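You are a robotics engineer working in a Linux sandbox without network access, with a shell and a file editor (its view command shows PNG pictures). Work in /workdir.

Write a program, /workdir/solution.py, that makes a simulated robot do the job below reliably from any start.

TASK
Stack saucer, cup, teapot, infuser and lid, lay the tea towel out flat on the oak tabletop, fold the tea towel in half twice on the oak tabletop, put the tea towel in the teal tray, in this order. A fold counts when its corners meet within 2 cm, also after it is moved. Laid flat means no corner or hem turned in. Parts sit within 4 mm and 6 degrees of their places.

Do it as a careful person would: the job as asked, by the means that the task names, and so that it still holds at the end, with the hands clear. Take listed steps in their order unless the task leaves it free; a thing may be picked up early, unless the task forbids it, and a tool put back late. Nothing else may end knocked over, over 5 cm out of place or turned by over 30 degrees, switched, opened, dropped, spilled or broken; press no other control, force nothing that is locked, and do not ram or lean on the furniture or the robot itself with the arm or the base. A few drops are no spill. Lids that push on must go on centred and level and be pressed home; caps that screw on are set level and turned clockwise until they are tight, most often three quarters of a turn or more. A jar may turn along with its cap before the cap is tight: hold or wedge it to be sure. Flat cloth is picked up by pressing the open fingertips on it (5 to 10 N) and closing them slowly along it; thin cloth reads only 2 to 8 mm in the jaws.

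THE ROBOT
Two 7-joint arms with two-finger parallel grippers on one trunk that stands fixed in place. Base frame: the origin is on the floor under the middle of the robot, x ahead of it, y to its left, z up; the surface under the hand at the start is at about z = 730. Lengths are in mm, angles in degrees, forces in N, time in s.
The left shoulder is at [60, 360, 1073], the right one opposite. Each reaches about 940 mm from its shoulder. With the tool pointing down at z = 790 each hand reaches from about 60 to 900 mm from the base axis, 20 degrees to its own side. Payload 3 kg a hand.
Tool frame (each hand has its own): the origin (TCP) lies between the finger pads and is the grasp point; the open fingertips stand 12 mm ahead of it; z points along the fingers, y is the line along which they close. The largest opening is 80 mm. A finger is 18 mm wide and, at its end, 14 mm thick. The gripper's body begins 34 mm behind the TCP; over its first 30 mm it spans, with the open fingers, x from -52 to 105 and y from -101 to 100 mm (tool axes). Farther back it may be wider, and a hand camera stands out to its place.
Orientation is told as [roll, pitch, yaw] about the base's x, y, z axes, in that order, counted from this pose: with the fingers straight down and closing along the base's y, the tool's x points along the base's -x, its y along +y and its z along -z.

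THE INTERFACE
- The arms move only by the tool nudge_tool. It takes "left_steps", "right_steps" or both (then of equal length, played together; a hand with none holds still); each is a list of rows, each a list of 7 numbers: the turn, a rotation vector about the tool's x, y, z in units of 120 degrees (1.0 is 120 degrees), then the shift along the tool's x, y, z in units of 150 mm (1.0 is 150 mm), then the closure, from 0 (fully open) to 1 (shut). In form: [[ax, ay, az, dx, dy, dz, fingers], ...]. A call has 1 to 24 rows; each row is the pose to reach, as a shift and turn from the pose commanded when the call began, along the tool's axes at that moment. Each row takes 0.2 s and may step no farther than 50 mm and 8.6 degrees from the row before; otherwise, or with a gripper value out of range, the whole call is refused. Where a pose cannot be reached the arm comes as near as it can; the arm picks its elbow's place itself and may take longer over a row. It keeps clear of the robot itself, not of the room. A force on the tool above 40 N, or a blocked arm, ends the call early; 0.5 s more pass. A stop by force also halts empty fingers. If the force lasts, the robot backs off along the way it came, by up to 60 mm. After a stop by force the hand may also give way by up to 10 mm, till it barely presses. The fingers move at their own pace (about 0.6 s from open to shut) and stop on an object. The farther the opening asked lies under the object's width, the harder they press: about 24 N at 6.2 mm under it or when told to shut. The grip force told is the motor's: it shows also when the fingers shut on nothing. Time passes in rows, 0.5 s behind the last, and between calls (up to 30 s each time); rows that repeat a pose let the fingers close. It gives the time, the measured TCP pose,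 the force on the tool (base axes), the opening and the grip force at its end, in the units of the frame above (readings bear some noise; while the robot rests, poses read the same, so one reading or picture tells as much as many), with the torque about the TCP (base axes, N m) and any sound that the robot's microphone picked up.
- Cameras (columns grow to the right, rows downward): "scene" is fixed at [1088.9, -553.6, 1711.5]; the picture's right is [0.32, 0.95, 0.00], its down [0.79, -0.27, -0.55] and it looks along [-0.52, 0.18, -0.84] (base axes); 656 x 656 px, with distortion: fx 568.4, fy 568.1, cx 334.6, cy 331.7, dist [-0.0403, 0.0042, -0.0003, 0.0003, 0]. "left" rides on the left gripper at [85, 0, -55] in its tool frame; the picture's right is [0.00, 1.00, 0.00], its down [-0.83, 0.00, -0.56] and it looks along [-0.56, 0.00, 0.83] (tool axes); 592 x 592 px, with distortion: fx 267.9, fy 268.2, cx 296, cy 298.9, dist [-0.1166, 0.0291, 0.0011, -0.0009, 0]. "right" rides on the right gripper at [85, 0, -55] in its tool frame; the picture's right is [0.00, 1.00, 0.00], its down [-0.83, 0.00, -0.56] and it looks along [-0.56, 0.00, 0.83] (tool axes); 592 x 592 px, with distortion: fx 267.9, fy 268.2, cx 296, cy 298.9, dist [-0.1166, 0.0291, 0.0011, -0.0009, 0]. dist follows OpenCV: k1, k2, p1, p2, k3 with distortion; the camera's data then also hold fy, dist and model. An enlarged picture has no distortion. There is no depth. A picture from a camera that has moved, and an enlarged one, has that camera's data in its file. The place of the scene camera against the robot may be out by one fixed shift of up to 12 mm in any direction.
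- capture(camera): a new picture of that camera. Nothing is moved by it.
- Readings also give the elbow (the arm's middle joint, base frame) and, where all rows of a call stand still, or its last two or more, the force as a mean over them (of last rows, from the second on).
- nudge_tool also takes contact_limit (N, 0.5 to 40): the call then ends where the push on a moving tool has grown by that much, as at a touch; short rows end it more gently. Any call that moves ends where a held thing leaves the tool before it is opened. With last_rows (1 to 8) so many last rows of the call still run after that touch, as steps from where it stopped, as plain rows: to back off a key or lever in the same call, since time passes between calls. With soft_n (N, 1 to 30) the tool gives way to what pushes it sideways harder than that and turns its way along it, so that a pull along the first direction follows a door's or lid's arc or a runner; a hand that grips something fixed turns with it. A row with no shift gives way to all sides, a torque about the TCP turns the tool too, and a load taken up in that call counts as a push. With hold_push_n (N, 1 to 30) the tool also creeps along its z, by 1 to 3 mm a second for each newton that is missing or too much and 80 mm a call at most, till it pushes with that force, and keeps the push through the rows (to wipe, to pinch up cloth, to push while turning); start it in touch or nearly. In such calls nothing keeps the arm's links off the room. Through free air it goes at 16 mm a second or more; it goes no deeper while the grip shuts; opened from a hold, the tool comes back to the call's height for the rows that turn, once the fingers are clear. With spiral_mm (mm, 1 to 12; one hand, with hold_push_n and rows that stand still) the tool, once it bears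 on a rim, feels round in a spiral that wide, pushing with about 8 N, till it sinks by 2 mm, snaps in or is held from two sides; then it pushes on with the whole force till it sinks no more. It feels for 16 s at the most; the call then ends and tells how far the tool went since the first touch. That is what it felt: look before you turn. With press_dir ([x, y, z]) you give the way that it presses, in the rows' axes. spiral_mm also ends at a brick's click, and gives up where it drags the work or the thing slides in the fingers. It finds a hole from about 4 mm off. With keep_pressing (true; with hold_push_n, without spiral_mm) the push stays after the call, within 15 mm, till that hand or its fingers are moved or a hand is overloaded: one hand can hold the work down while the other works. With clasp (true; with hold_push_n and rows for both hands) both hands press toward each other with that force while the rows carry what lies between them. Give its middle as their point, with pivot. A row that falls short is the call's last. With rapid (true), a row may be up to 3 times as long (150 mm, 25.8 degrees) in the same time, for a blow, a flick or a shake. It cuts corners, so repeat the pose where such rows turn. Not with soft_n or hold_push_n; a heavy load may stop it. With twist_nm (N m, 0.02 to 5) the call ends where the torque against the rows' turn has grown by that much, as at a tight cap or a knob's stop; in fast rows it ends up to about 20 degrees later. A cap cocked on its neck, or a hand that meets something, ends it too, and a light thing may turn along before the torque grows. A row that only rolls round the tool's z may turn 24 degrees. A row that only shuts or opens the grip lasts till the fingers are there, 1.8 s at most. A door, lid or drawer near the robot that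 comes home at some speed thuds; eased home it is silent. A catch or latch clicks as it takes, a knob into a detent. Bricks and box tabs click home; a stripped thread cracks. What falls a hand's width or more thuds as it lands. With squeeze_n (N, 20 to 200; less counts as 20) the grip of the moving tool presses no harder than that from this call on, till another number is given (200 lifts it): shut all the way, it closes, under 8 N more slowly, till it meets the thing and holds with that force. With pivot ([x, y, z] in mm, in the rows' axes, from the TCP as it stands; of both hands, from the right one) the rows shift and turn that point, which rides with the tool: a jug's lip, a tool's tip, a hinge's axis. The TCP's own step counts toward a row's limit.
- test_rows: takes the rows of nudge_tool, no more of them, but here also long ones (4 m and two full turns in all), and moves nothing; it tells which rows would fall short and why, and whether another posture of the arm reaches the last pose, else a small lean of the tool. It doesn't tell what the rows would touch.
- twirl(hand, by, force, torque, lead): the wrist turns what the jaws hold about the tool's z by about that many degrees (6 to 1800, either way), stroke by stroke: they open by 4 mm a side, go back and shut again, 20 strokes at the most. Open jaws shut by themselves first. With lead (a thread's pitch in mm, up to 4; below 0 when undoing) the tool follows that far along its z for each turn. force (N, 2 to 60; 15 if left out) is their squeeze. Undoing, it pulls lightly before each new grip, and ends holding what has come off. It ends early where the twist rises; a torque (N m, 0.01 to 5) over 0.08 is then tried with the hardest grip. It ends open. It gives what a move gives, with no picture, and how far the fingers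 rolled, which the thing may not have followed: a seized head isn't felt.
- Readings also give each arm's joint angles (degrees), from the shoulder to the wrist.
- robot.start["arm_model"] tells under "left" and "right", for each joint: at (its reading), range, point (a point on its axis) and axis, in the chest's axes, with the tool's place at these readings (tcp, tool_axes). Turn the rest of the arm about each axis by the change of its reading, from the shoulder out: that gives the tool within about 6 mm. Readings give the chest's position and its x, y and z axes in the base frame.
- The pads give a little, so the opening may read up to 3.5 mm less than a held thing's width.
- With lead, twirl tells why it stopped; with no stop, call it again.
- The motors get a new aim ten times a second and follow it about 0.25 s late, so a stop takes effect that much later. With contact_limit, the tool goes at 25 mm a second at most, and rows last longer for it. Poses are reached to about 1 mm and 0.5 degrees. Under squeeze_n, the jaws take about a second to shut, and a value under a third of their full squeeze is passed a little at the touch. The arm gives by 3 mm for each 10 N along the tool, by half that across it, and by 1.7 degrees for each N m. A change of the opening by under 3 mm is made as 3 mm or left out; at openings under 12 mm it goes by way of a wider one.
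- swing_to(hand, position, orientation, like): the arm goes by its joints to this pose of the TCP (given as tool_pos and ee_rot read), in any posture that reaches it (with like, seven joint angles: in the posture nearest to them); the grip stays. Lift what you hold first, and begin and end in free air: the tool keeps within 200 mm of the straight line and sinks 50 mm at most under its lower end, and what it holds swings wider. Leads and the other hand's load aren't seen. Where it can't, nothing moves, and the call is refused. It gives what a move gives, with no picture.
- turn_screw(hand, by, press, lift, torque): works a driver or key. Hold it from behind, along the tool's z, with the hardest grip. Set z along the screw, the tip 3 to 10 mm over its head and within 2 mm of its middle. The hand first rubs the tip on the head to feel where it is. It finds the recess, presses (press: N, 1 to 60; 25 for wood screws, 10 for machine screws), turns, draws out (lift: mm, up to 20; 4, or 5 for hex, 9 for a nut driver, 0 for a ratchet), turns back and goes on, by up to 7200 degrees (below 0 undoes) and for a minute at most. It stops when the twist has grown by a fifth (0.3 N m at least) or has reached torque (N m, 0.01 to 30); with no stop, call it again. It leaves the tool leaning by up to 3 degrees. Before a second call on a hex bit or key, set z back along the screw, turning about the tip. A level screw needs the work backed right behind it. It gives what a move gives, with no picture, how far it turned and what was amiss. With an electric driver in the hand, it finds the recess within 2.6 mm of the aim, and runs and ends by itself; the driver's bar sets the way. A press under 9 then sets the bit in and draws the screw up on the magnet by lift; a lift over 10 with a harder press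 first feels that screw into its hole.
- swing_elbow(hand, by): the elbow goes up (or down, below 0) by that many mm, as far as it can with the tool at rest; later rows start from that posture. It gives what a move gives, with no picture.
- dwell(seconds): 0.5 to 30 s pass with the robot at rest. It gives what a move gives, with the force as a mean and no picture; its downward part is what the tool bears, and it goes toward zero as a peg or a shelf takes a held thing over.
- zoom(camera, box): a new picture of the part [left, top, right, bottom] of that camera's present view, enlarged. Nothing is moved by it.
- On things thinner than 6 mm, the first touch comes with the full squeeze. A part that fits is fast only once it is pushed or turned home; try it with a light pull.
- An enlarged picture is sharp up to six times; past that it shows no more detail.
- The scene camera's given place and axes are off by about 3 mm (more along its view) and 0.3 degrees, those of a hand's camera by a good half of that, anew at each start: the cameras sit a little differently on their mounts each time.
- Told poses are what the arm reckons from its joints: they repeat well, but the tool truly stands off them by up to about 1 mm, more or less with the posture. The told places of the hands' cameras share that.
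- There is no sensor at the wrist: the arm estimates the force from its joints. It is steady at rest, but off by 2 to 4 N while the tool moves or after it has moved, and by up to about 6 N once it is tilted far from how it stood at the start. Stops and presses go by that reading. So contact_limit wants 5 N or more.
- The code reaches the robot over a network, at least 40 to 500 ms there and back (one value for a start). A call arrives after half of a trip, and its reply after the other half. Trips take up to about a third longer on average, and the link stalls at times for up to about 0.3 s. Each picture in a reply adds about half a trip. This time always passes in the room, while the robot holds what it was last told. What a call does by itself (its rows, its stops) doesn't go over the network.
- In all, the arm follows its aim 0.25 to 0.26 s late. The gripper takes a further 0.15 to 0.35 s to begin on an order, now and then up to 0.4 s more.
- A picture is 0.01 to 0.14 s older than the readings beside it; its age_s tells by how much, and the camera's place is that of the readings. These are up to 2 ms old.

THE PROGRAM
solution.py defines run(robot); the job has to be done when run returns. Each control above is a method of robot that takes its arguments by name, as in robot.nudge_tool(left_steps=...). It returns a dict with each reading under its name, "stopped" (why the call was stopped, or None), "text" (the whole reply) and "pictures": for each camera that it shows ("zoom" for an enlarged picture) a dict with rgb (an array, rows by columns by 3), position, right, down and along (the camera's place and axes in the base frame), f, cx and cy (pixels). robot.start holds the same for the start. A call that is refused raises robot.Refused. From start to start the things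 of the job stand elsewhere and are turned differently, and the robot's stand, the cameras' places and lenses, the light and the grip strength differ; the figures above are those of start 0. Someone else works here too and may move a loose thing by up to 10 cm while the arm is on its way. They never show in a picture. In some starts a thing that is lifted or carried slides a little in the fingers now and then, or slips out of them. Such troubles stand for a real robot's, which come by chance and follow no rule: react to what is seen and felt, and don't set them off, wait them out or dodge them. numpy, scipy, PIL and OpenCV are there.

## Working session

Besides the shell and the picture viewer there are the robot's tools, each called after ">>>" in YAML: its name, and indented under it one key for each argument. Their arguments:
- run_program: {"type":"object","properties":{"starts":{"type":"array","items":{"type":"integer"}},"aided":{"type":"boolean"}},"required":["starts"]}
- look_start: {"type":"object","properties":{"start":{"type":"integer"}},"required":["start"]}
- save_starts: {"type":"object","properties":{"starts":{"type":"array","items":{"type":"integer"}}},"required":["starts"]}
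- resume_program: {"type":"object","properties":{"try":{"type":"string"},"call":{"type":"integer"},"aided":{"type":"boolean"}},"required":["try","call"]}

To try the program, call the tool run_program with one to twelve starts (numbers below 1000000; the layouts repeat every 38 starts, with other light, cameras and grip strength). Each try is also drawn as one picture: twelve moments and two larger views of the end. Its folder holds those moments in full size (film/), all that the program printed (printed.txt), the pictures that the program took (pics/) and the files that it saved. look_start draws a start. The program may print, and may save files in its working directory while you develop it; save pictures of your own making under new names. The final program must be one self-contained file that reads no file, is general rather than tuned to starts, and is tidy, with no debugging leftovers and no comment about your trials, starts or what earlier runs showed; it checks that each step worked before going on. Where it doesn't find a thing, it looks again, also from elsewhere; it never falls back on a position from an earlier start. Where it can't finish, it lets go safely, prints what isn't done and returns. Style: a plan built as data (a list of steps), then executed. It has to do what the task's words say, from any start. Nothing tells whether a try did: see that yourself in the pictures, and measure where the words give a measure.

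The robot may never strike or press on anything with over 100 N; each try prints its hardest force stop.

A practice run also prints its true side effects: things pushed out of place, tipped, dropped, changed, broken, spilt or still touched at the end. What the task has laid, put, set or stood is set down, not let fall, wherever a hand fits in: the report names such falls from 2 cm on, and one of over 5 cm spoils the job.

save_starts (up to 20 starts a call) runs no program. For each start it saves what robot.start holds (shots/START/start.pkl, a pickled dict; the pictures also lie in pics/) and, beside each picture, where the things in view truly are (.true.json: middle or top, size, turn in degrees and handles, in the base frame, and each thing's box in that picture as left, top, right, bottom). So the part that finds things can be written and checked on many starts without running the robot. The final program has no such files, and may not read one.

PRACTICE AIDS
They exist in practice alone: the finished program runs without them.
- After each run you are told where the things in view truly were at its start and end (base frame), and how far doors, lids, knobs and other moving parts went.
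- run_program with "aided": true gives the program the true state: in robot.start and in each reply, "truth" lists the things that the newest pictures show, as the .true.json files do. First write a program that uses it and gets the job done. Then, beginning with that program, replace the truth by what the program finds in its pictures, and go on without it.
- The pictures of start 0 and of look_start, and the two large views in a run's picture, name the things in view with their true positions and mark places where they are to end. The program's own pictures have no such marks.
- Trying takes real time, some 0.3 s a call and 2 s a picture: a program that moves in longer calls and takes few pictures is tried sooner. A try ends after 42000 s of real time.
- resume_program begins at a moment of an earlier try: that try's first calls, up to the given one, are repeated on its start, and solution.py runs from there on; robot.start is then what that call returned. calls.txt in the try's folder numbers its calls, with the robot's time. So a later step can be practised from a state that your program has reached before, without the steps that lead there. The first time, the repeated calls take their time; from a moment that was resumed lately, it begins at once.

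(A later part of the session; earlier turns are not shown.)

```bash
cd /workdir; ls dev; wc -l dev/*.py | tail -40; cat dev/b.sh
```

```text
air.py
b.sh
b062
b063
b064
b069
b078
b092
b112
b113
c1.py
cloth.py
cloth_061.py
core.py
crop.py
dbg.py
dev_main.py
e1.py
e10.py
e11.py
e12.py
e13.py
e14.py
e2.py
e20.py
e21.py
e22.py
e23.py
e24.py
e25.py
e26.py
e27.py
e28.py
e29.py
e3.py
e30.py
e31.py
e32.py
e33.py
e34.py
e35.py
e4.py
e40.py
e41.py
e42.py
e43.py
e44.py
e45.py
e46.py
e47.py
e48.py
e49.py
e5.py
e50.py
e51.py
e52.py
e53.py
e54.py
e55.py
e56.py
e57.py
e6.py
e7.py
e8.py
e9.py
ex.py
f1.py
fake.py
fold.py
fold_061.py
hooks.py
ik.py
job.py
k.txt
ld.py
lib0.py
m.sh
m1.py
m2.py
main.py
mock.py
mont.py
p1.py
p10.py
p11.py
p12.py
p13.py
p14.py
p15.py
p2.py
p3.py
p4.py
p5.py
p6.py
p7.py
p8.py
p9.py
plan1.py
plan2.py
plan3.py
poses.py
queue.json
r.py
s.sh
show.py
sight.py
stack.py
summ.py
summ2.py
tea.py
top.py
towel.py
towel_061.py
towel_oldfold.py
tv.py
x.sh
x27.py
x28.py
x29.py
x60.py
    21 dev/m2.py
    54 dev/main.py
    95 dev/mock.py
    10 dev/mont.py
    30 dev/p1.py
     9 dev/p10.py
    10 dev/p11.py
    14 dev/p12.py
    16 dev/p13.py
     8 dev/p14.py
     9 dev/p15.py
    23 dev/p2.py
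    25 dev/p3.py
    10 dev/p4.py
     9 dev/p5.py
    18 dev/p6.py
    18 dev/p7.py
     9 dev/p8.py
    16 dev/p9.py
    25 dev/plan1.py
    11 dev/plan2.py
     9 dev/plan3.py
    22 dev/poses.py
    20 dev/r.py
    11 dev/show.py
   128 dev/sight.py
   261 dev/stack.py
    22 dev/summ.py
    17 dev/summ2.py
   192 dev/tea.py
    25 dev/top.py
   626 dev/towel.py
   410 dev/towel_061.py
    82 dev/towel_oldfold.py
    18 dev/tv.py
    49 dev/x27.py
    60 dev/x28.py
    58 dev/x29.py
    24 dev/x60.py
  6870 total
#!/bin/bash
cd /workdir/dev; cat core.py sight.py tea.py job.py stack.py cloth.py towel.py fold.py main.py dbg.py poses.py hooks.py ${1:-dev_main}.py > ../solution.py; python -c "import ast;ast.parse(open('../solution.py').read())"
```

```bash
cd /workdir; cat dev/fold.py
```

```text
# ---------------------------------------------------------------- folding

INSET = 21.0
SCOOP_IN = 10.5
INTO_TRAY = ((135.0, 122.0), (85.0, 125.0), (18.0, 100.0), (-43.0, 55.0), (-39.0, 28.0))
PACKET = TOWEL / 2
HEADINGS = np.arange(-180.0, 180.0, 15.0)


@dataclass
class Fold:
    """How a fold is made: the grips to try and how far in from each end, and the size that it gives."""
    grips: tuple
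    insets: tuple
    size: np.ndarray
    brush: float

    def over_edge(self, edge, level=58.0):
        """The crease's way down, as distances back from its end and heights, with the table's near edge so far back.

        The hems hang beyond that edge and are drawn up over it, so that no curled corner gets tucked under.
        """
        return ((edge + 32.0, self.size[0] + 22.0), (edge + 32.0, level + 22.0), (edge - 40.0, level + 2.0),
                (22.0, level - 2.0), (0.0, 27.0), (-45.0, 35.0))

    def on_top(self):
        """The same where the hands do not get to the edge. The hems first brush the table, then trail."""
        low = 1.17 * self.size[0] - 42.0
        return ((low + self.brush + 30.0, low + 30.0), (low + self.brush + 10.0, low + 7.0), (low + 10.0, low - 12.0),
                (0.45 * low, 0.6 * low), (0.0, 27.0), (-45.0, 35.0))


FIRST_FOLD = Fold((ONE_LAYER, ONE_LAYER), (INSET, INSET), TOWEL / (2, 1) + 4.0, 55.0)
SECOND_FOLD = Fold((TWO_LAYERS, TWO_LAYERS, PRESSED, TWO_LAYERS, PRESSED), (INSET + 5.0, INSET - 4.0), PACKET[::-1] + 4.0, 85.0)


def off_free_table(job, points, margin):
    """A cost for cloth that lies at these points, near a tray or the table's edge."""
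    room = np.minimum(clear_of_trays(job, points), -job.table.outside(TABLE_HALF, points))
    return lacking(room, margin, 3.0) + lacking(job.tray.outside(TRAY_HALF, points), 2.0 * margin, 5.0)


def piece_cost(job, middles, angles, size):
    """The same for whole rectangles of this size, with their first side along the headings."""
    return np.max([off_free_table(job, middles + bearing(angles) * u * size[0] + bearing(angles + 90.0) * v * size[1], 16.0)
                   for u, v in product((-0.5, 0.0, 0.5), repeat=2)], 0)


def creasing_cost(job, middles, angles, length):
    """How badly the hands, back to back, could pinch the ends of lines of this length."""
    costs = []
    for line in (angles, angles + 180.0):
        half, places = bearing(line) * (length / 2 - INSET), at_height(middles, TABLE_Z + 22.0)
        stage = {"left": (places - half, line), "right": (places + half, line + 180.0)}
        costs.append(stage_cost(job, stage, 300.0) + sum(chatter_cost(hand, p - half * side / 3) for side, (hand, (p, _)) in zip((1, -1), stage.items())))
    return np.minimum(*costs)


def move_towel(job, frame, goal):
    """Slides the towel by its middle from one frame to another, by at most a quarter turn at a time, and looks at it there."""
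    turned = wrap(goal.angle - frame.angle)
    if abs(turned) > 100.0:
        halfway = Frame(goal.centre, frame.angle + turned / 2)
        move_towel(job, frame, halfway)
        return move_towel(job, job.outline.box(halfway.angle)[0], goal)
    slide(job, [(0.0, frame.centre, frame.angle + yaw) for yaw in (0.0, 90.0)], goal.centre - frame.centre, turned)
    job.towel, job.crease = goal.centre, goal.angle
    job.outline = see_towel(job, closely=True); miss(job, 'slid')


def check_fold(job, wanted, dent=14.0):
    """Checks that the towel's outline is the rectangle that a fold of this size gives."""
    frame, size = job.outline.box(job.crease)
    corners, deepest = job.outline.dents(frame, size)
    note('fold', job.table.local(job.towel), job.table.local(frame.centre), frame.angle - job.table.angle, size, corners, deepest, job.outline.area / wanted.prod(), np.ptp(job.outline.edges_across(frame, 30.0 - size[0] / 2, 15.0)), 'towel'); miss(job, 'fold'); study(job)
    if np.any(np.abs(size - wanted) > (11.5, 15.0)) or corners.max() > dent or deepest > dent - 2.0:
        raise Failed("the towel's edges do not meet")


def line_options(job, ends):
    """Costs and poses for pinching both ends of a line, at best square to it and with the hands back to back."""
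    angle, options = heading(ends[1] - ends[0]), []
    ways = [[(0.3 * skew ** 2, end, angle + skew) for skew in (0.0, -9.0, 9.0, -18.0, 18.0)] for end in ends]
    for order in (ways, ways[::-1]):
        for cost, poses in press_pairs(job, dict(zip(HANDS, order)), TWO_LAYERS.gap):
            facing = sum(np.dot(axes[:, 0], np.mean(ends, 0) - p) > 0.0 for p, axes in poses.values())
            options.append((cost + 15.0 * facing, poses))
    return options


def bring_within_reach(job, reluctance):
    """Slides the towel to where both hands can pinch its middle line, if that is so much easier than where it lies."""
    frame, size = job.outline.box(job.crease)
    middles, angles = job.table.grid(220.0, 140.0, 20.0)[:, :, None], frame.angle + np.arange(-90.0, 91.0, 15.0)
    moving = reluctance + piece_cost(job, middles, angles, size) + norm(middles - frame.centre) / 10.0 + np.abs(angles - frame.angle) / 5.0
    order = np.argsort(moving + creasing_cost(job, middles, angles, size[0]), axis=None)[RANKS[:11]]
    places = [(0.0, frame)] + [(moving[i, j, k], Frame(middles[i, j, 0], angles[k])) for i, j, k in zip(*np.unravel_index(order, moving.shape))]
    options = []
    for cost, there in places:
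        if not options or cost < options[0][0] + 60.0:
            pinches = line_options(job, there.at(np.array([-1.0, 1.0]) * (size[0] / 2 - INSET), 0.0))
            options += [(cost + min(more for more, _ in pinches), there, pinches)] if pinches else []
    for cost, there, pinches in sorted(options, key=lambda option: option[0]):
        with suppress(Stuck):
            reachable(job, sorted(pinches, key=lambda option: option[0])[:3], TWO_LAYERS.gap)
            break
    else:
        raise Failed("no place was found to fold the towel")
    note('within', cost, job.table.local(there.centre), there.angle - job.table.angle, there is frame)
    if there is not frame:
        move_towel(job, frame, there)


def plan_fold(job, way, outlook, tilt, over_edge):
    """Chooses how the hands, as they stand, lay the fold down: the lay and its path. outlook gives the costs of what follows."""
    aim = job.rig.aim
    line = aim["right"][0] - aim["left"][0]
    span = norm(line)
    headings, sides = ((-90.0,), (-1.0,)) if over_edge else (HEADINGS, (1.0, -1.0))
    pitch = 10.0 if over_edge else 20.0
    grid = np.meshgrid(np.arange(-260.0, 201.0, 20.0), np.arange(-160.0, 141.0, pitch), headings, sides)
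    u, v, angle, side = (x.ravel() for x in grid)
    grips = [yaw_of(aim[hand][1]) - heading(line) for hand in HANDS]
    lays = Lays(*job.table.at(u, v).T[:2], job.table.angle + angle, side, *grips)

    def path_of(lays):
        return way.over_edge(job.table.local(lays.at(0.0, 0.0))[..., 0] + TABLE_HALF[0]) if over_edge else way.on_top()

    turned, swept = np.abs(wrap(lays.angle - heading(line))), way.size[0] if over_edge else way.on_top()[1][0]
    costs = turned / 6.0 + norm(lays.at(0.0, swept) - at_height(aim["left"][0] + line / 2, TABLE_Z)) / 25.0
    costs += piece_cost(job, lays.at(0.0, (swept - 10.0) / 2), lays.angle, (span + 2 * INSET, swept + 10.0))
    if over_edge:
        costs += lacking(clear_of_trays(job, job.table.at(-150.0, v)), span / 2 + INSET + 16.0, 3.0)
        costs += IMPOSSIBLE * (u + TABLE_HALF[0] < way.size[0] + 24.0)
    best = np.flatnonzero((costs < 100.0) & (turned < 125.0))
    if not len(best):
        raise Stuck("no room was found to lay the fold down")
    lays = lays[best]
    stages = lays.stages(span, path_of(lays))
    costs = costs[best] + sum(stage_cost(job, stages[i], upright, tilt * lays.side)
                              for i, upright in ((0, 50.0), (1, 50.0), (2, 300.0), (3, 150.0), (4, 150.0), (5, 10.0))) / 2
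    for hand in HANDS:
        roll = wrist_roll(hand, *stages[0][hand]) - wrist_roll(hand, aim[hand][0], yaw_of(aim[hand][1]))
        costs += IMPOSSIBLE * (np.abs(roll) > 170.0)
    costs += outlook(lays.at(0.0, way.size[0] / 2 - 20.0), lays.onward())
    lift = raised(job, HANDS, way.size[0] + 27.0)
    lay = lays[choose(job, "lay the fold down", costs,
                      lambda i: legs_through(job, [lift] + lays[i].stages(span, path_of(lays[i])), tilt * lays[i].side))]
    return lay, path_of(lay)


def lay_fold(job, poses, lay, path, tilt):
    """Lifts the line that was pinched at these poses, till both halves hang together, and lays them down."""
    lift = {hand: (at_height(p, TABLE_Z + path[0][1] + 5.0), yaw) for hand, (p, yaw) in stage_of(poses).items()}
    *stages, tipping = lay.stages(norm(lift["left"][0] - lift["right"][0]), path)
    convey(job, [lift] + stages, 28.0, tilt * lay.side); miss(job, 'down', lay.onward()); variants(job, lay, path, tilt, norm(lift["left"][0] - lift["right"][0]))
    release(job, HANDS, 24.0, [tipping])


def plan_tilted_fold(job, way, outlook):
    """The lay, the path and the tilt for a fold, with less of a tilt where the arms leave no room for it.

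    The half that comes to lie below takes the longer way round the bend at the table. Tools that are tilted toward
    the trailing cloth add a bend the other way, which evens that out.
    """
    for tilt, over_edge in ((35.0, True), (22.0, True), (35.0, False), (24.0, False), (10.0, False)):
        with suppress(Stuck):
            return (*plan_fold(job, way, outlook, tilt, over_edge), tilt)
    raise Stuck("no way was found to lay the fold down")


def fold(job, way, outlook):
    """Folds the towel on the middle line that runs along job.crease, and checks the outline that this gives.

    Pleats that have not taken every layer, or have doubled, are smoothed out and made again.
    """
    for grip in way.grips:
        frame, size = job.outline.box(job.crease)
        places = (size[0] / 2 - np.array(way.insets)) * (-1.0, 1.0)
        ends = [frame.at(u, job.outline.edges_across(frame, u * 0.8).mean()) for u in places]
        note('ends', [job.table.local(e) for e in ends], 'towel')
        poses = reachable(job, line_options(job, ends), grip.gap)
        job.go(above(poses, grip.gap))
        lay, path, tilt = plan_tilted_fold(job, way, outlook)
        note('tilt', tilt, 'edge' if path[0][0] == path[1][0] else 'top', job.table.local(lay.at(0.0, 0.0)))
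        if pinch(job, poses, grip):
            break
        miss(job, 'thin')
        smooth(job, HANDS, grip)
        job.outline = see_towel(job, closely=True); miss(job, 'smoothed')
    else:
        raise Failed("the towel's middle line was not gripped")
    miss(job, 'pinched', heading(poses["right"][0] - poses["left"][0]) - 90.0 * lay.side)
    job.crease = float(lay.onward())
    lay_fold(job, poses, lay, path, tilt)
    job.towel = lay.at(0.0, way.size[0] / 2 - 20.0)
    job.outline = see_towel(job, closely=True)
    check_fold(job, way.size)


def fold_across(job):
    """Folds the flat towel so that its short edges meet."""
    def outlook(middles, creases):
        return np.minimum(creasing_cost(job, middles, creases, PACKET[0]), 80.0)

    job.crease = job.table.angle + 90.0
    bring_within_reach(job, 160.0)
    fold(job, FIRST_FOLD, outlook)


def tray_frame(job):
    """The teal tray's frame, with v pointing to the free part of the table."""
    return Frame(job.tray.centre, job.table.angle + wrap(job.tray.angle - job.table.angle, 180.0))


def tray_hand(job):
    return min(HANDS, key=lambda hand: norm(job.tray.centre - SHOULDER[hand]))


def boarding_cost(job, middles, creases):
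    """How badly packets lie for being taken by the crease and drawn into the tray."""
    tray, grips = tray_frame(job), middles + bearing(creases) * (PACKET[1] / 2 - SCOOP_IN)
    along, back, _ = np.moveaxis(tray.local(grips), -1, 0)
    cost = np.minimum(np.abs(wrap(creases - tray.angle + 90.0)) / 2.0, 25.0) + np.hypot(along, back - 170.0) / 15.0
    return cost + lacking(back, 162.0, 3.0) + np.minimum(chatter_cost(tray_hand(job), grips), 90.0) / 3


def fold_again(job):
    """Folds the towel at right angles to its first crease."""
    bring_within_reach(job, 60.0)
    fold(job, SECOND_FOLD, partial(boarding_cost, job))


def board_tray(job, tray):
    """Takes the packet by its last crease and draws it over the rim into the tray. Tells whether it was gripped."""
    hand, (frame, size) = tray_hand(job), job.outline.box(job.crease)
    places = tray.at(np.arange(-100.0, 101.0, 20.0), 235.0)
    costs = boarding_cost(job, places, tray.angle - 90.0)
    note('boarding', boarding_cost(job, frame.centre, frame.angle), costs.min(), tray.local(frame.centre), wrap(frame.angle - tray.angle + 90.0))
    if boarding_cost(job, frame.centre, frame.angle) > costs.min() + 16.0:
        move_towel(job, frame, Frame(places[np.argmin(costs)], tray.angle - 90.0))
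        frame, size = job.outline.box(job.crease)
    grip = frame.at(size[0] / 2 - SCOOP_IN, 0.0)
    along, back, _ = tray.local(grip)
    path = [tray.at(along, max(back - 60.0, 160.0), 120.0)] + [tray.at(0.0, v, h) for v, h in INTO_TRAY]

    def stages_of(poses):
        p, yaw = stage_of(poses)[hand]
        return [{hand: (p + UP * 25.0, yaw)}] + [{hand: (q, yaw + tray.angle - 90.0 - frame.angle)} for q in path]

    options = press_poses(job, hand, [(0.0, grip, frame.angle + 90.0)], SCOOP.gap)
    poses = reachable(job, [(cost + sum(stage_cost(job, x) for x in stages_of(poses)[1:5]), poses) for cost, poses in options], SCOOP.gap)
    stages = stages_of(poses)
    gripped = pinch(job, poses, SCOOP)
    miss(job, 'scoop')
    if gripped:
        job.rig.play(legs_through(job, stages[:1]), step=20.0, persist=2)
        gripped = job.rig.reading[hand + "_finger_force"] > SCOOP.firm / 2
        note('lifted', job.rig.width(hand), job.rig.reading[hand + "_finger_force"])
        convey(job, stages[1:] if gripped else [stage_of(poses)], step=20.0); miss(job, 'in'); note('carried', job.rig.width(hand), job.rig.reading[hand + "_finger_force"])
    if gripped:
        job.towel = tray.centre
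    release(job, [hand], 26.0)
    return gripped


def put_away(job):
    """Puts the packet in the tray and checks that it lies there as it was folded.

    A crease that gives no grip on all four layers has a loose outer loop, so the corners of that packet do not meet.
    """
    see_tray(job)
    tray = tray_frame(job)
    for _ in range(2):
        if board_tray(job, tray):
            break
        job.outline = see_towel(job, closely=True)
        check_fold(job, SECOND_FOLD.size)
    else:
        raise Failed("the packet was not gripped")
    job.outline = see_towel(job, closely=True)
    frame, size = job.outline.box(tray.angle - 90.0)
    note('tray', tray.local(job.outline.rim).min(0)[:2], tray.local(job.outline.rim).max(0)[:2], size, *job.outline.dents(frame, size), 'towel'); miss(job, 'tray'); study(job)
    if tray.outside(TRAY_HALF, job.outline.rim).max() > 3.0:
        raise Failed("the towel does not lie inside the tray")
    job.crease = tray.angle - 90.0
    check_fold(job, SECOND_FOLD.size, 10.5)
```

```bash
cd /workdir; cat dev/main.py dev/hooks.py dev/dbg.py dev/x60.py dev/dev_main.py
```

```text
# ---------------------------------------------------------------- the plan

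@dataclass
class Step:
    """What is to be done, by which action, how often it may be tried, and how many steps to go back if it fails."""
    what: str
    action: object
    tries: int
    back: int = 0


PLAN = [
    Step("find the table and the things on it", survey, 2),
    Step("stand the cup on the saucer", partial(stack, part=CUP, base=SAUCER), 4),
    Step("stand the teapot on the cup", partial(stack, part=TEAPOT, base=CUP), 4),
    Step("put the infuser in the teapot", partial(stack, part=INFUSER, base=TEAPOT), 4),
    Step("put the lid on the infuser", partial(stack, part=LID, base=INFUSER), 4),
    Step("find where the teal tray leaves room", see_tray, 1),
    Step("lay the tea towel out flat", lay_flat, 16),
    Step("fold the tea towel in half", fold_across, 5, back=1),
    Step("fold the tea towel in half again", fold_again, 4, back=2),
    Step("put the tea towel in the teal tray", put_away, 3, back=3),
]


def leave(job):
    """Sets down whatever the hands still hold and takes them clear."""
    for action in (set_down_cloth, lambda job: job.park("left"), lambda job: job.park("right")):
        try:
            action(job)
        except (Failed, job.rig.robot.Refused) as failure:
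            print("While leaving:", failure)


def run(robot):
    job, index, tries = Job(robot), 0, [0] * len(PLAN)
    begin(job)
    while index < len(PLAN) and tries[index] < PLAN[index].tries and go_on(job, PLAN[index]):
        step = PLAN[index]
        tries[index] += 1
        try:
            step.action(job)
            index = again(job, index + 1, tries)
        except Exception as failure:
            note('FAILED', step.what, failure, job.rig.reading['time_s']); crash(failure)
            job.failures.append(failure)
            if isinstance(failure, Lost):
                break
            index -= step.back
    leave(job)
    for step in PLAN[index:]:
        print("Not done:", step.what)

WALL = time.time()
CAP = [46, 58]
CYCLE = [0]
LOOP = True
def begin(job): JOB.append(job); vary()
def go_on(job, step):
    note('STEP', step.what, job.rig.reading['time_s'], int(time.time() - WALL))
    return time.time() - WALL < CAP[step.action is not lay_flat] * 60
def study(job): pass
def jaw(job, hand):
    if 'Mock' not in str(type(job.rig.robot)):
        p, axes = job.rig.pose(hand); job.rig.zoom(hand, p + axes[:, 2] * 4.0 + axes[:, 0] * 10.0, 34.0); note('JAW', NCALL[0])
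def crash(failure):
    if not isinstance(failure, Failed):
        import traceback; log(traceback.format_exc())
def vary(): pass
def variants(*a): pass
def again(job, index, tries):
    if index == len(PLAN) and LOOP and START >= 0:
        note('DONE', job.rig.reading['time_s']); CYCLE[0] += 1; vary(); tries[:] = [0] * len(PLAN)
        return [step.action for step in PLAN].index(lay_flat)
    return index


# ---- development only
import os, pickle, re, sys
START = int(re.search(r'start(\d+)', os.getcwd()).group(1)) if re.search(r'start(\d+)', os.getcwd()) else -1
LOG = open('log.txt', 'a', buffering=1) if START >= 0 else sys.stdout
TRUTH = {}
JOB = []
NCALL = [0]
def log(*a): print(*a, file=LOG)
def r1(v): return np.round(np.asarray(v, float), 1).tolist()
STD = ('time_s', 'left_', 'right_', 'chest', 'left joints', 'right joints')
_call = Rig.call
def _logged(self, control, **kw):
    t = time.time()
    if not TRUTH:
        for th in self.robot.start.get('truth') or []: TRUTH[th['name']] = th
    rep = _call(self, control, **kw); NCALL[0] += 1
    for th in rep.get('truth') or []: TRUTH[th['name']] = th
    s = '#%d %s' % (NCALL[0], control)
    if control in ('nudge_tool', 'swing_to', 'dwell'):
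        for h in HANDS:
            if h+'_steps' in kw or kw.get('hand') == h:
                s += ' %s[%d] %s %s F%s w%.1f/%.0f' % (h[0].upper(), len(kw.get(h+'_steps', [])), rep[h+'_tool_pos'], rep[h+'_ee_rot'], rep.get(h+'_mean force', rep[h+'_wrist_force']), rep[h+'_width'], rep[h+'_finger_force'])
                if len(kw.get(h+'_steps', [])) > 6 or control == 'swing_to': s += ' q' + str(np.round(rep[h+'_joint angles']).astype(int).tolist()).replace(' ', '')
        s += ' t=%s' % rep['time_s']
    else: s += ' %s' % kw.get('camera', '')
    if control == 'test_rows' and not any('would fall' in k for k in rep): return rep
    if control in ('capture', 'zoom'):
        pic = list(rep['pictures'].values())[0]
        os.makedirs('shots', exist_ok=True)
        cv2.imwrite('shots/%03d.png' % NCALL[0], np.asarray(pic['rgb'])[..., ::-1])
        pickle.dump(dict(pic={k: v for k, v in pic.items() if k != 'rgb'}, truth=dict(TRUTH), camera=kw['camera'], control=control,
                         cast=self.cast.get(kw['camera']), reading={k: v for k, v in self.reading.items() if k not in ('pictures', 'text', 'truth', 'arm_model')}), open('shots/%03d.pkl' % NCALL[0], 'wb'))
    extra = [l for l in rep.get('text', '').split('\n') if l and not l.startswith(STD)] if control not in ('capture', 'zoom') else []
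    log(s, 'real=%.0f' % (time.time()-t), ('STOP ' + str(rep['stopped'])) if rep.get('stopped') else '', *[e for e in extra if e != rep.get('stopped')])
    return rep
Rig.call = _logged
def truth(rig, name):
    if not TRUTH:
        for th in rig.robot.start.get('truth') or []: TRUTH[th['name']] = th
    return TRUTH[name]
def corners(rig, say=True):
    t = truth(rig, 'tea towel'); C = np.array(t['own_corners'])
    if say: log('   towel', C.astype(int).tolist(), t['lies_open'], t['top_z'], 'sides', [int(norm(C[i]-C[(i+1) % 4])) for i in range(4)])
    return C

NAMES = dict(saucer='blue-rimmed saucer', cup='wide teacup', teapot='little teapot', infuser='tea infuser', lid='teapot lid')
def fmt(a):
    if isinstance(a, Part):
        t = TRUTH.get(NAMES[a.name])
        if not t: return a.name
        c = np.array(t['centre'], float)-(14*bearing(t['yaw']) if a is CUP else 0)
        return '%s[true %s y%d t%d]' % (a.name, r1(c), t['yaw'], t['tilt'])
    if isinstance(a, Placing): return 'foot%s tilt%s h%.0f' % (r1(a.foot), r1(np.degrees(a.axis[:2])), a.handle)
    if isinstance(a, Frame): return 'frame%s %.1f' % (r1(a.centre[:2]), a.angle)
    if isinstance(a, View): return ''
    if isinstance(a, Outline): return 'outline(%.0f%% sure %.2f)' % (a.area/TOWEL.prod()*100, a.sure.mean())
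    if isinstance(a, str) and a == 'towel':
        t = TRUTH.get('tea towel')
        if not t or not JOB or not JOB[0].table: return a
        return 'TRUE%s %s' % (str([np.round(JOB[0].table.local(c)).astype(int).tolist() for c in t['own_corners']]).replace(' ', ''), t['lies_open'])
    if isinstance(a, str) and a == 'low' and 'tea towel' in TRUTH:
        C = np.array(TRUTH['tea towel']['own_corners']); i = np.argsort(C[:, 2]); return 'LOW%d%s next+%d' % (i[0], str(C[i[0]].astype(int).tolist()).replace(' ', ''), C[i[1], 2] - C[i[0], 2])
    if isinstance(a, str) and a == 'held' and 'tea towel' in TRUTH:
        C = np.array(TRUTH['tea towel']['own_corners']); rig = JOB[0].rig
        return ' '.join('%s:c%d@%d' % (h[0], np.argmin(norm(C - rig.pose(h)[0])), norm(C - rig.pose(h)[0]).min()) for h in HANDS) + ' sides' + str([int(norm(C[i] - C[(i + 1) % 4])) for i in range(4)]).replace(' ', '')
    if isinstance(a, (float, np.floating)): return '%.2f' % a
    if isinstance(a, np.ndarray): return str(r1(a))
    if isinstance(a, (tuple, list)): return '(' + ' '.join(fmt(x) for x in a) + ')'
    return str(a)
def note(*a): log('   >', *[fmt(x) for x in a])

def skip_tea(job):
    foot = job.placings[SAUCER].foot.copy()
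    for part, placing in list(job.placings.items()):
        if part is not SAUCER: job.placings[replace(part, name=part.name + ' loose')] = placing
    z = 0.0
    for part in PARTS: job.placings[part] = Placing(foot + UP * z, UP, job.placings[part].handle); z += part.seat
PLAN[1:6] = [Step('skip', skip_tea, 1)]
def variants(job, lay, path, tilt, span):
    way = FIRST_FOLD if span > 195 else SECOND_FOLD
    if path[0][0] != path[1][0] or not VARY: return
    edge = path[0][0] - 32.0
    for name, p, t in (('top', way.on_top(), tilt), ('low', way.over_edge(edge, 32.0), 12.0), ('high', way.over_edge(edge, 76.0), 48.0), ('std', path, tilt))[(way is FIRST_FOLD) * 3:]:
        if way is FIRST_FOLD: break
        stages = [lay.stages(span, ((60.0, path[0][1] + 5.0),))[0]] + lay.stages(span, p)[:-1]
        if job.rig.shortfall(legs_through(job, stages, t * lay.side)) < 30:
            convey(job, stages, 28.0, t * lay.side); miss(job, 'v_' + name, lay.onward())
_run = run
def run(robot):
    try: _run(robot)
    except Exception:
        import traceback; log(traceback.format_exc())
VARY = True
CAP[:] = [22, 34]

_run = run
def run(robot):
    try: _run(robot)
    except Exception:
        import traceback; log(traceback.format_exc())
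```

```bash
cd /workdir; cp solution.py /tmp/sol_x60.py; printf 'def run(robot):\n    pass\n' > solution.py
```

```text
(no output)
```

>>> resume_program:
  try: "113_start571"
  call: 1

```text
start 571: the program ran to its end; ended at 1 s after 0 calls; force stops 0; side effects: none; picture: runs/115_start571/film.png
truly, at the start (base frame, mm): blue-rimmed saucer middle [531.0, 170.0, 741.0], turned -88.0 degrees; wide teacup middle [666.0, 174.0, 759.0], turned 92.0 degrees; little teapot middle [751.0, 252.0, 770.0], turned -88.0 degrees; tea infuser middle [597.0, 295.0, 758.0], turned -88.0 degrees; teapot lid middle [510.0, 292.0, 748.0], turned -88.0 degrees; tea towel middle [680.0, -69.0, 749.0], its own corners [[616.0, -49.0, 731.0], [600.0, -128.0, 740.0], [612.0, -91.0, 790.0], [764.0, 44.0, 731.0]], 27% lying open; oak tabletop top [711.0, -50.0, 730.0], turned -90.0 degrees; basket top [642.0, -354.0, 734.0], turned -92.0 degrees; wooden tea tray middle [634.0, 221.0, 737.0], turned -88.0 degrees; teal tray middle [642.0, -354.0, 747.0], turned -92.0 degrees
truly, at the end (base frame, mm): blue-rimmed saucer middle [531.0, 170.0, 741.0], turned -88.0 degrees; wide teacup middle [666.0, 174.0, 759.0], turned 92.0 degrees; little teapot middle [751.0, 252.0, 770.0], turned -88.0 degrees; tea infuser middle [597.0, 295.0, 758.0], turned -88.0 degrees; teapot lid middle [510.0, 292.0, 748.0], turned -88.0 degrees; tea towel middle [680.0, -69.0, 749.0], its own corners [[616.0, -49.0, 731.0], [600.0, -128.0, 740.0], [612.0, -91.0, 790.0], [764.0, 44.0, 731.0]], 27% lying open; oak tabletop top [711.0, -50.0, 730.0], turned -90.0 degrees; basket top [642.0, -354.0, 734.0], turned -92.0 degrees; wooden tea tray middle [634.0, 221.0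, 737.0], turned -88.0 degrees; teal tray middle [642.0, -354.0, 747.0], turned -92.0 degrees
```

```bash
cd /workdir; cp /tmp/sol113.py solution.py
```

```text
(no output)
```

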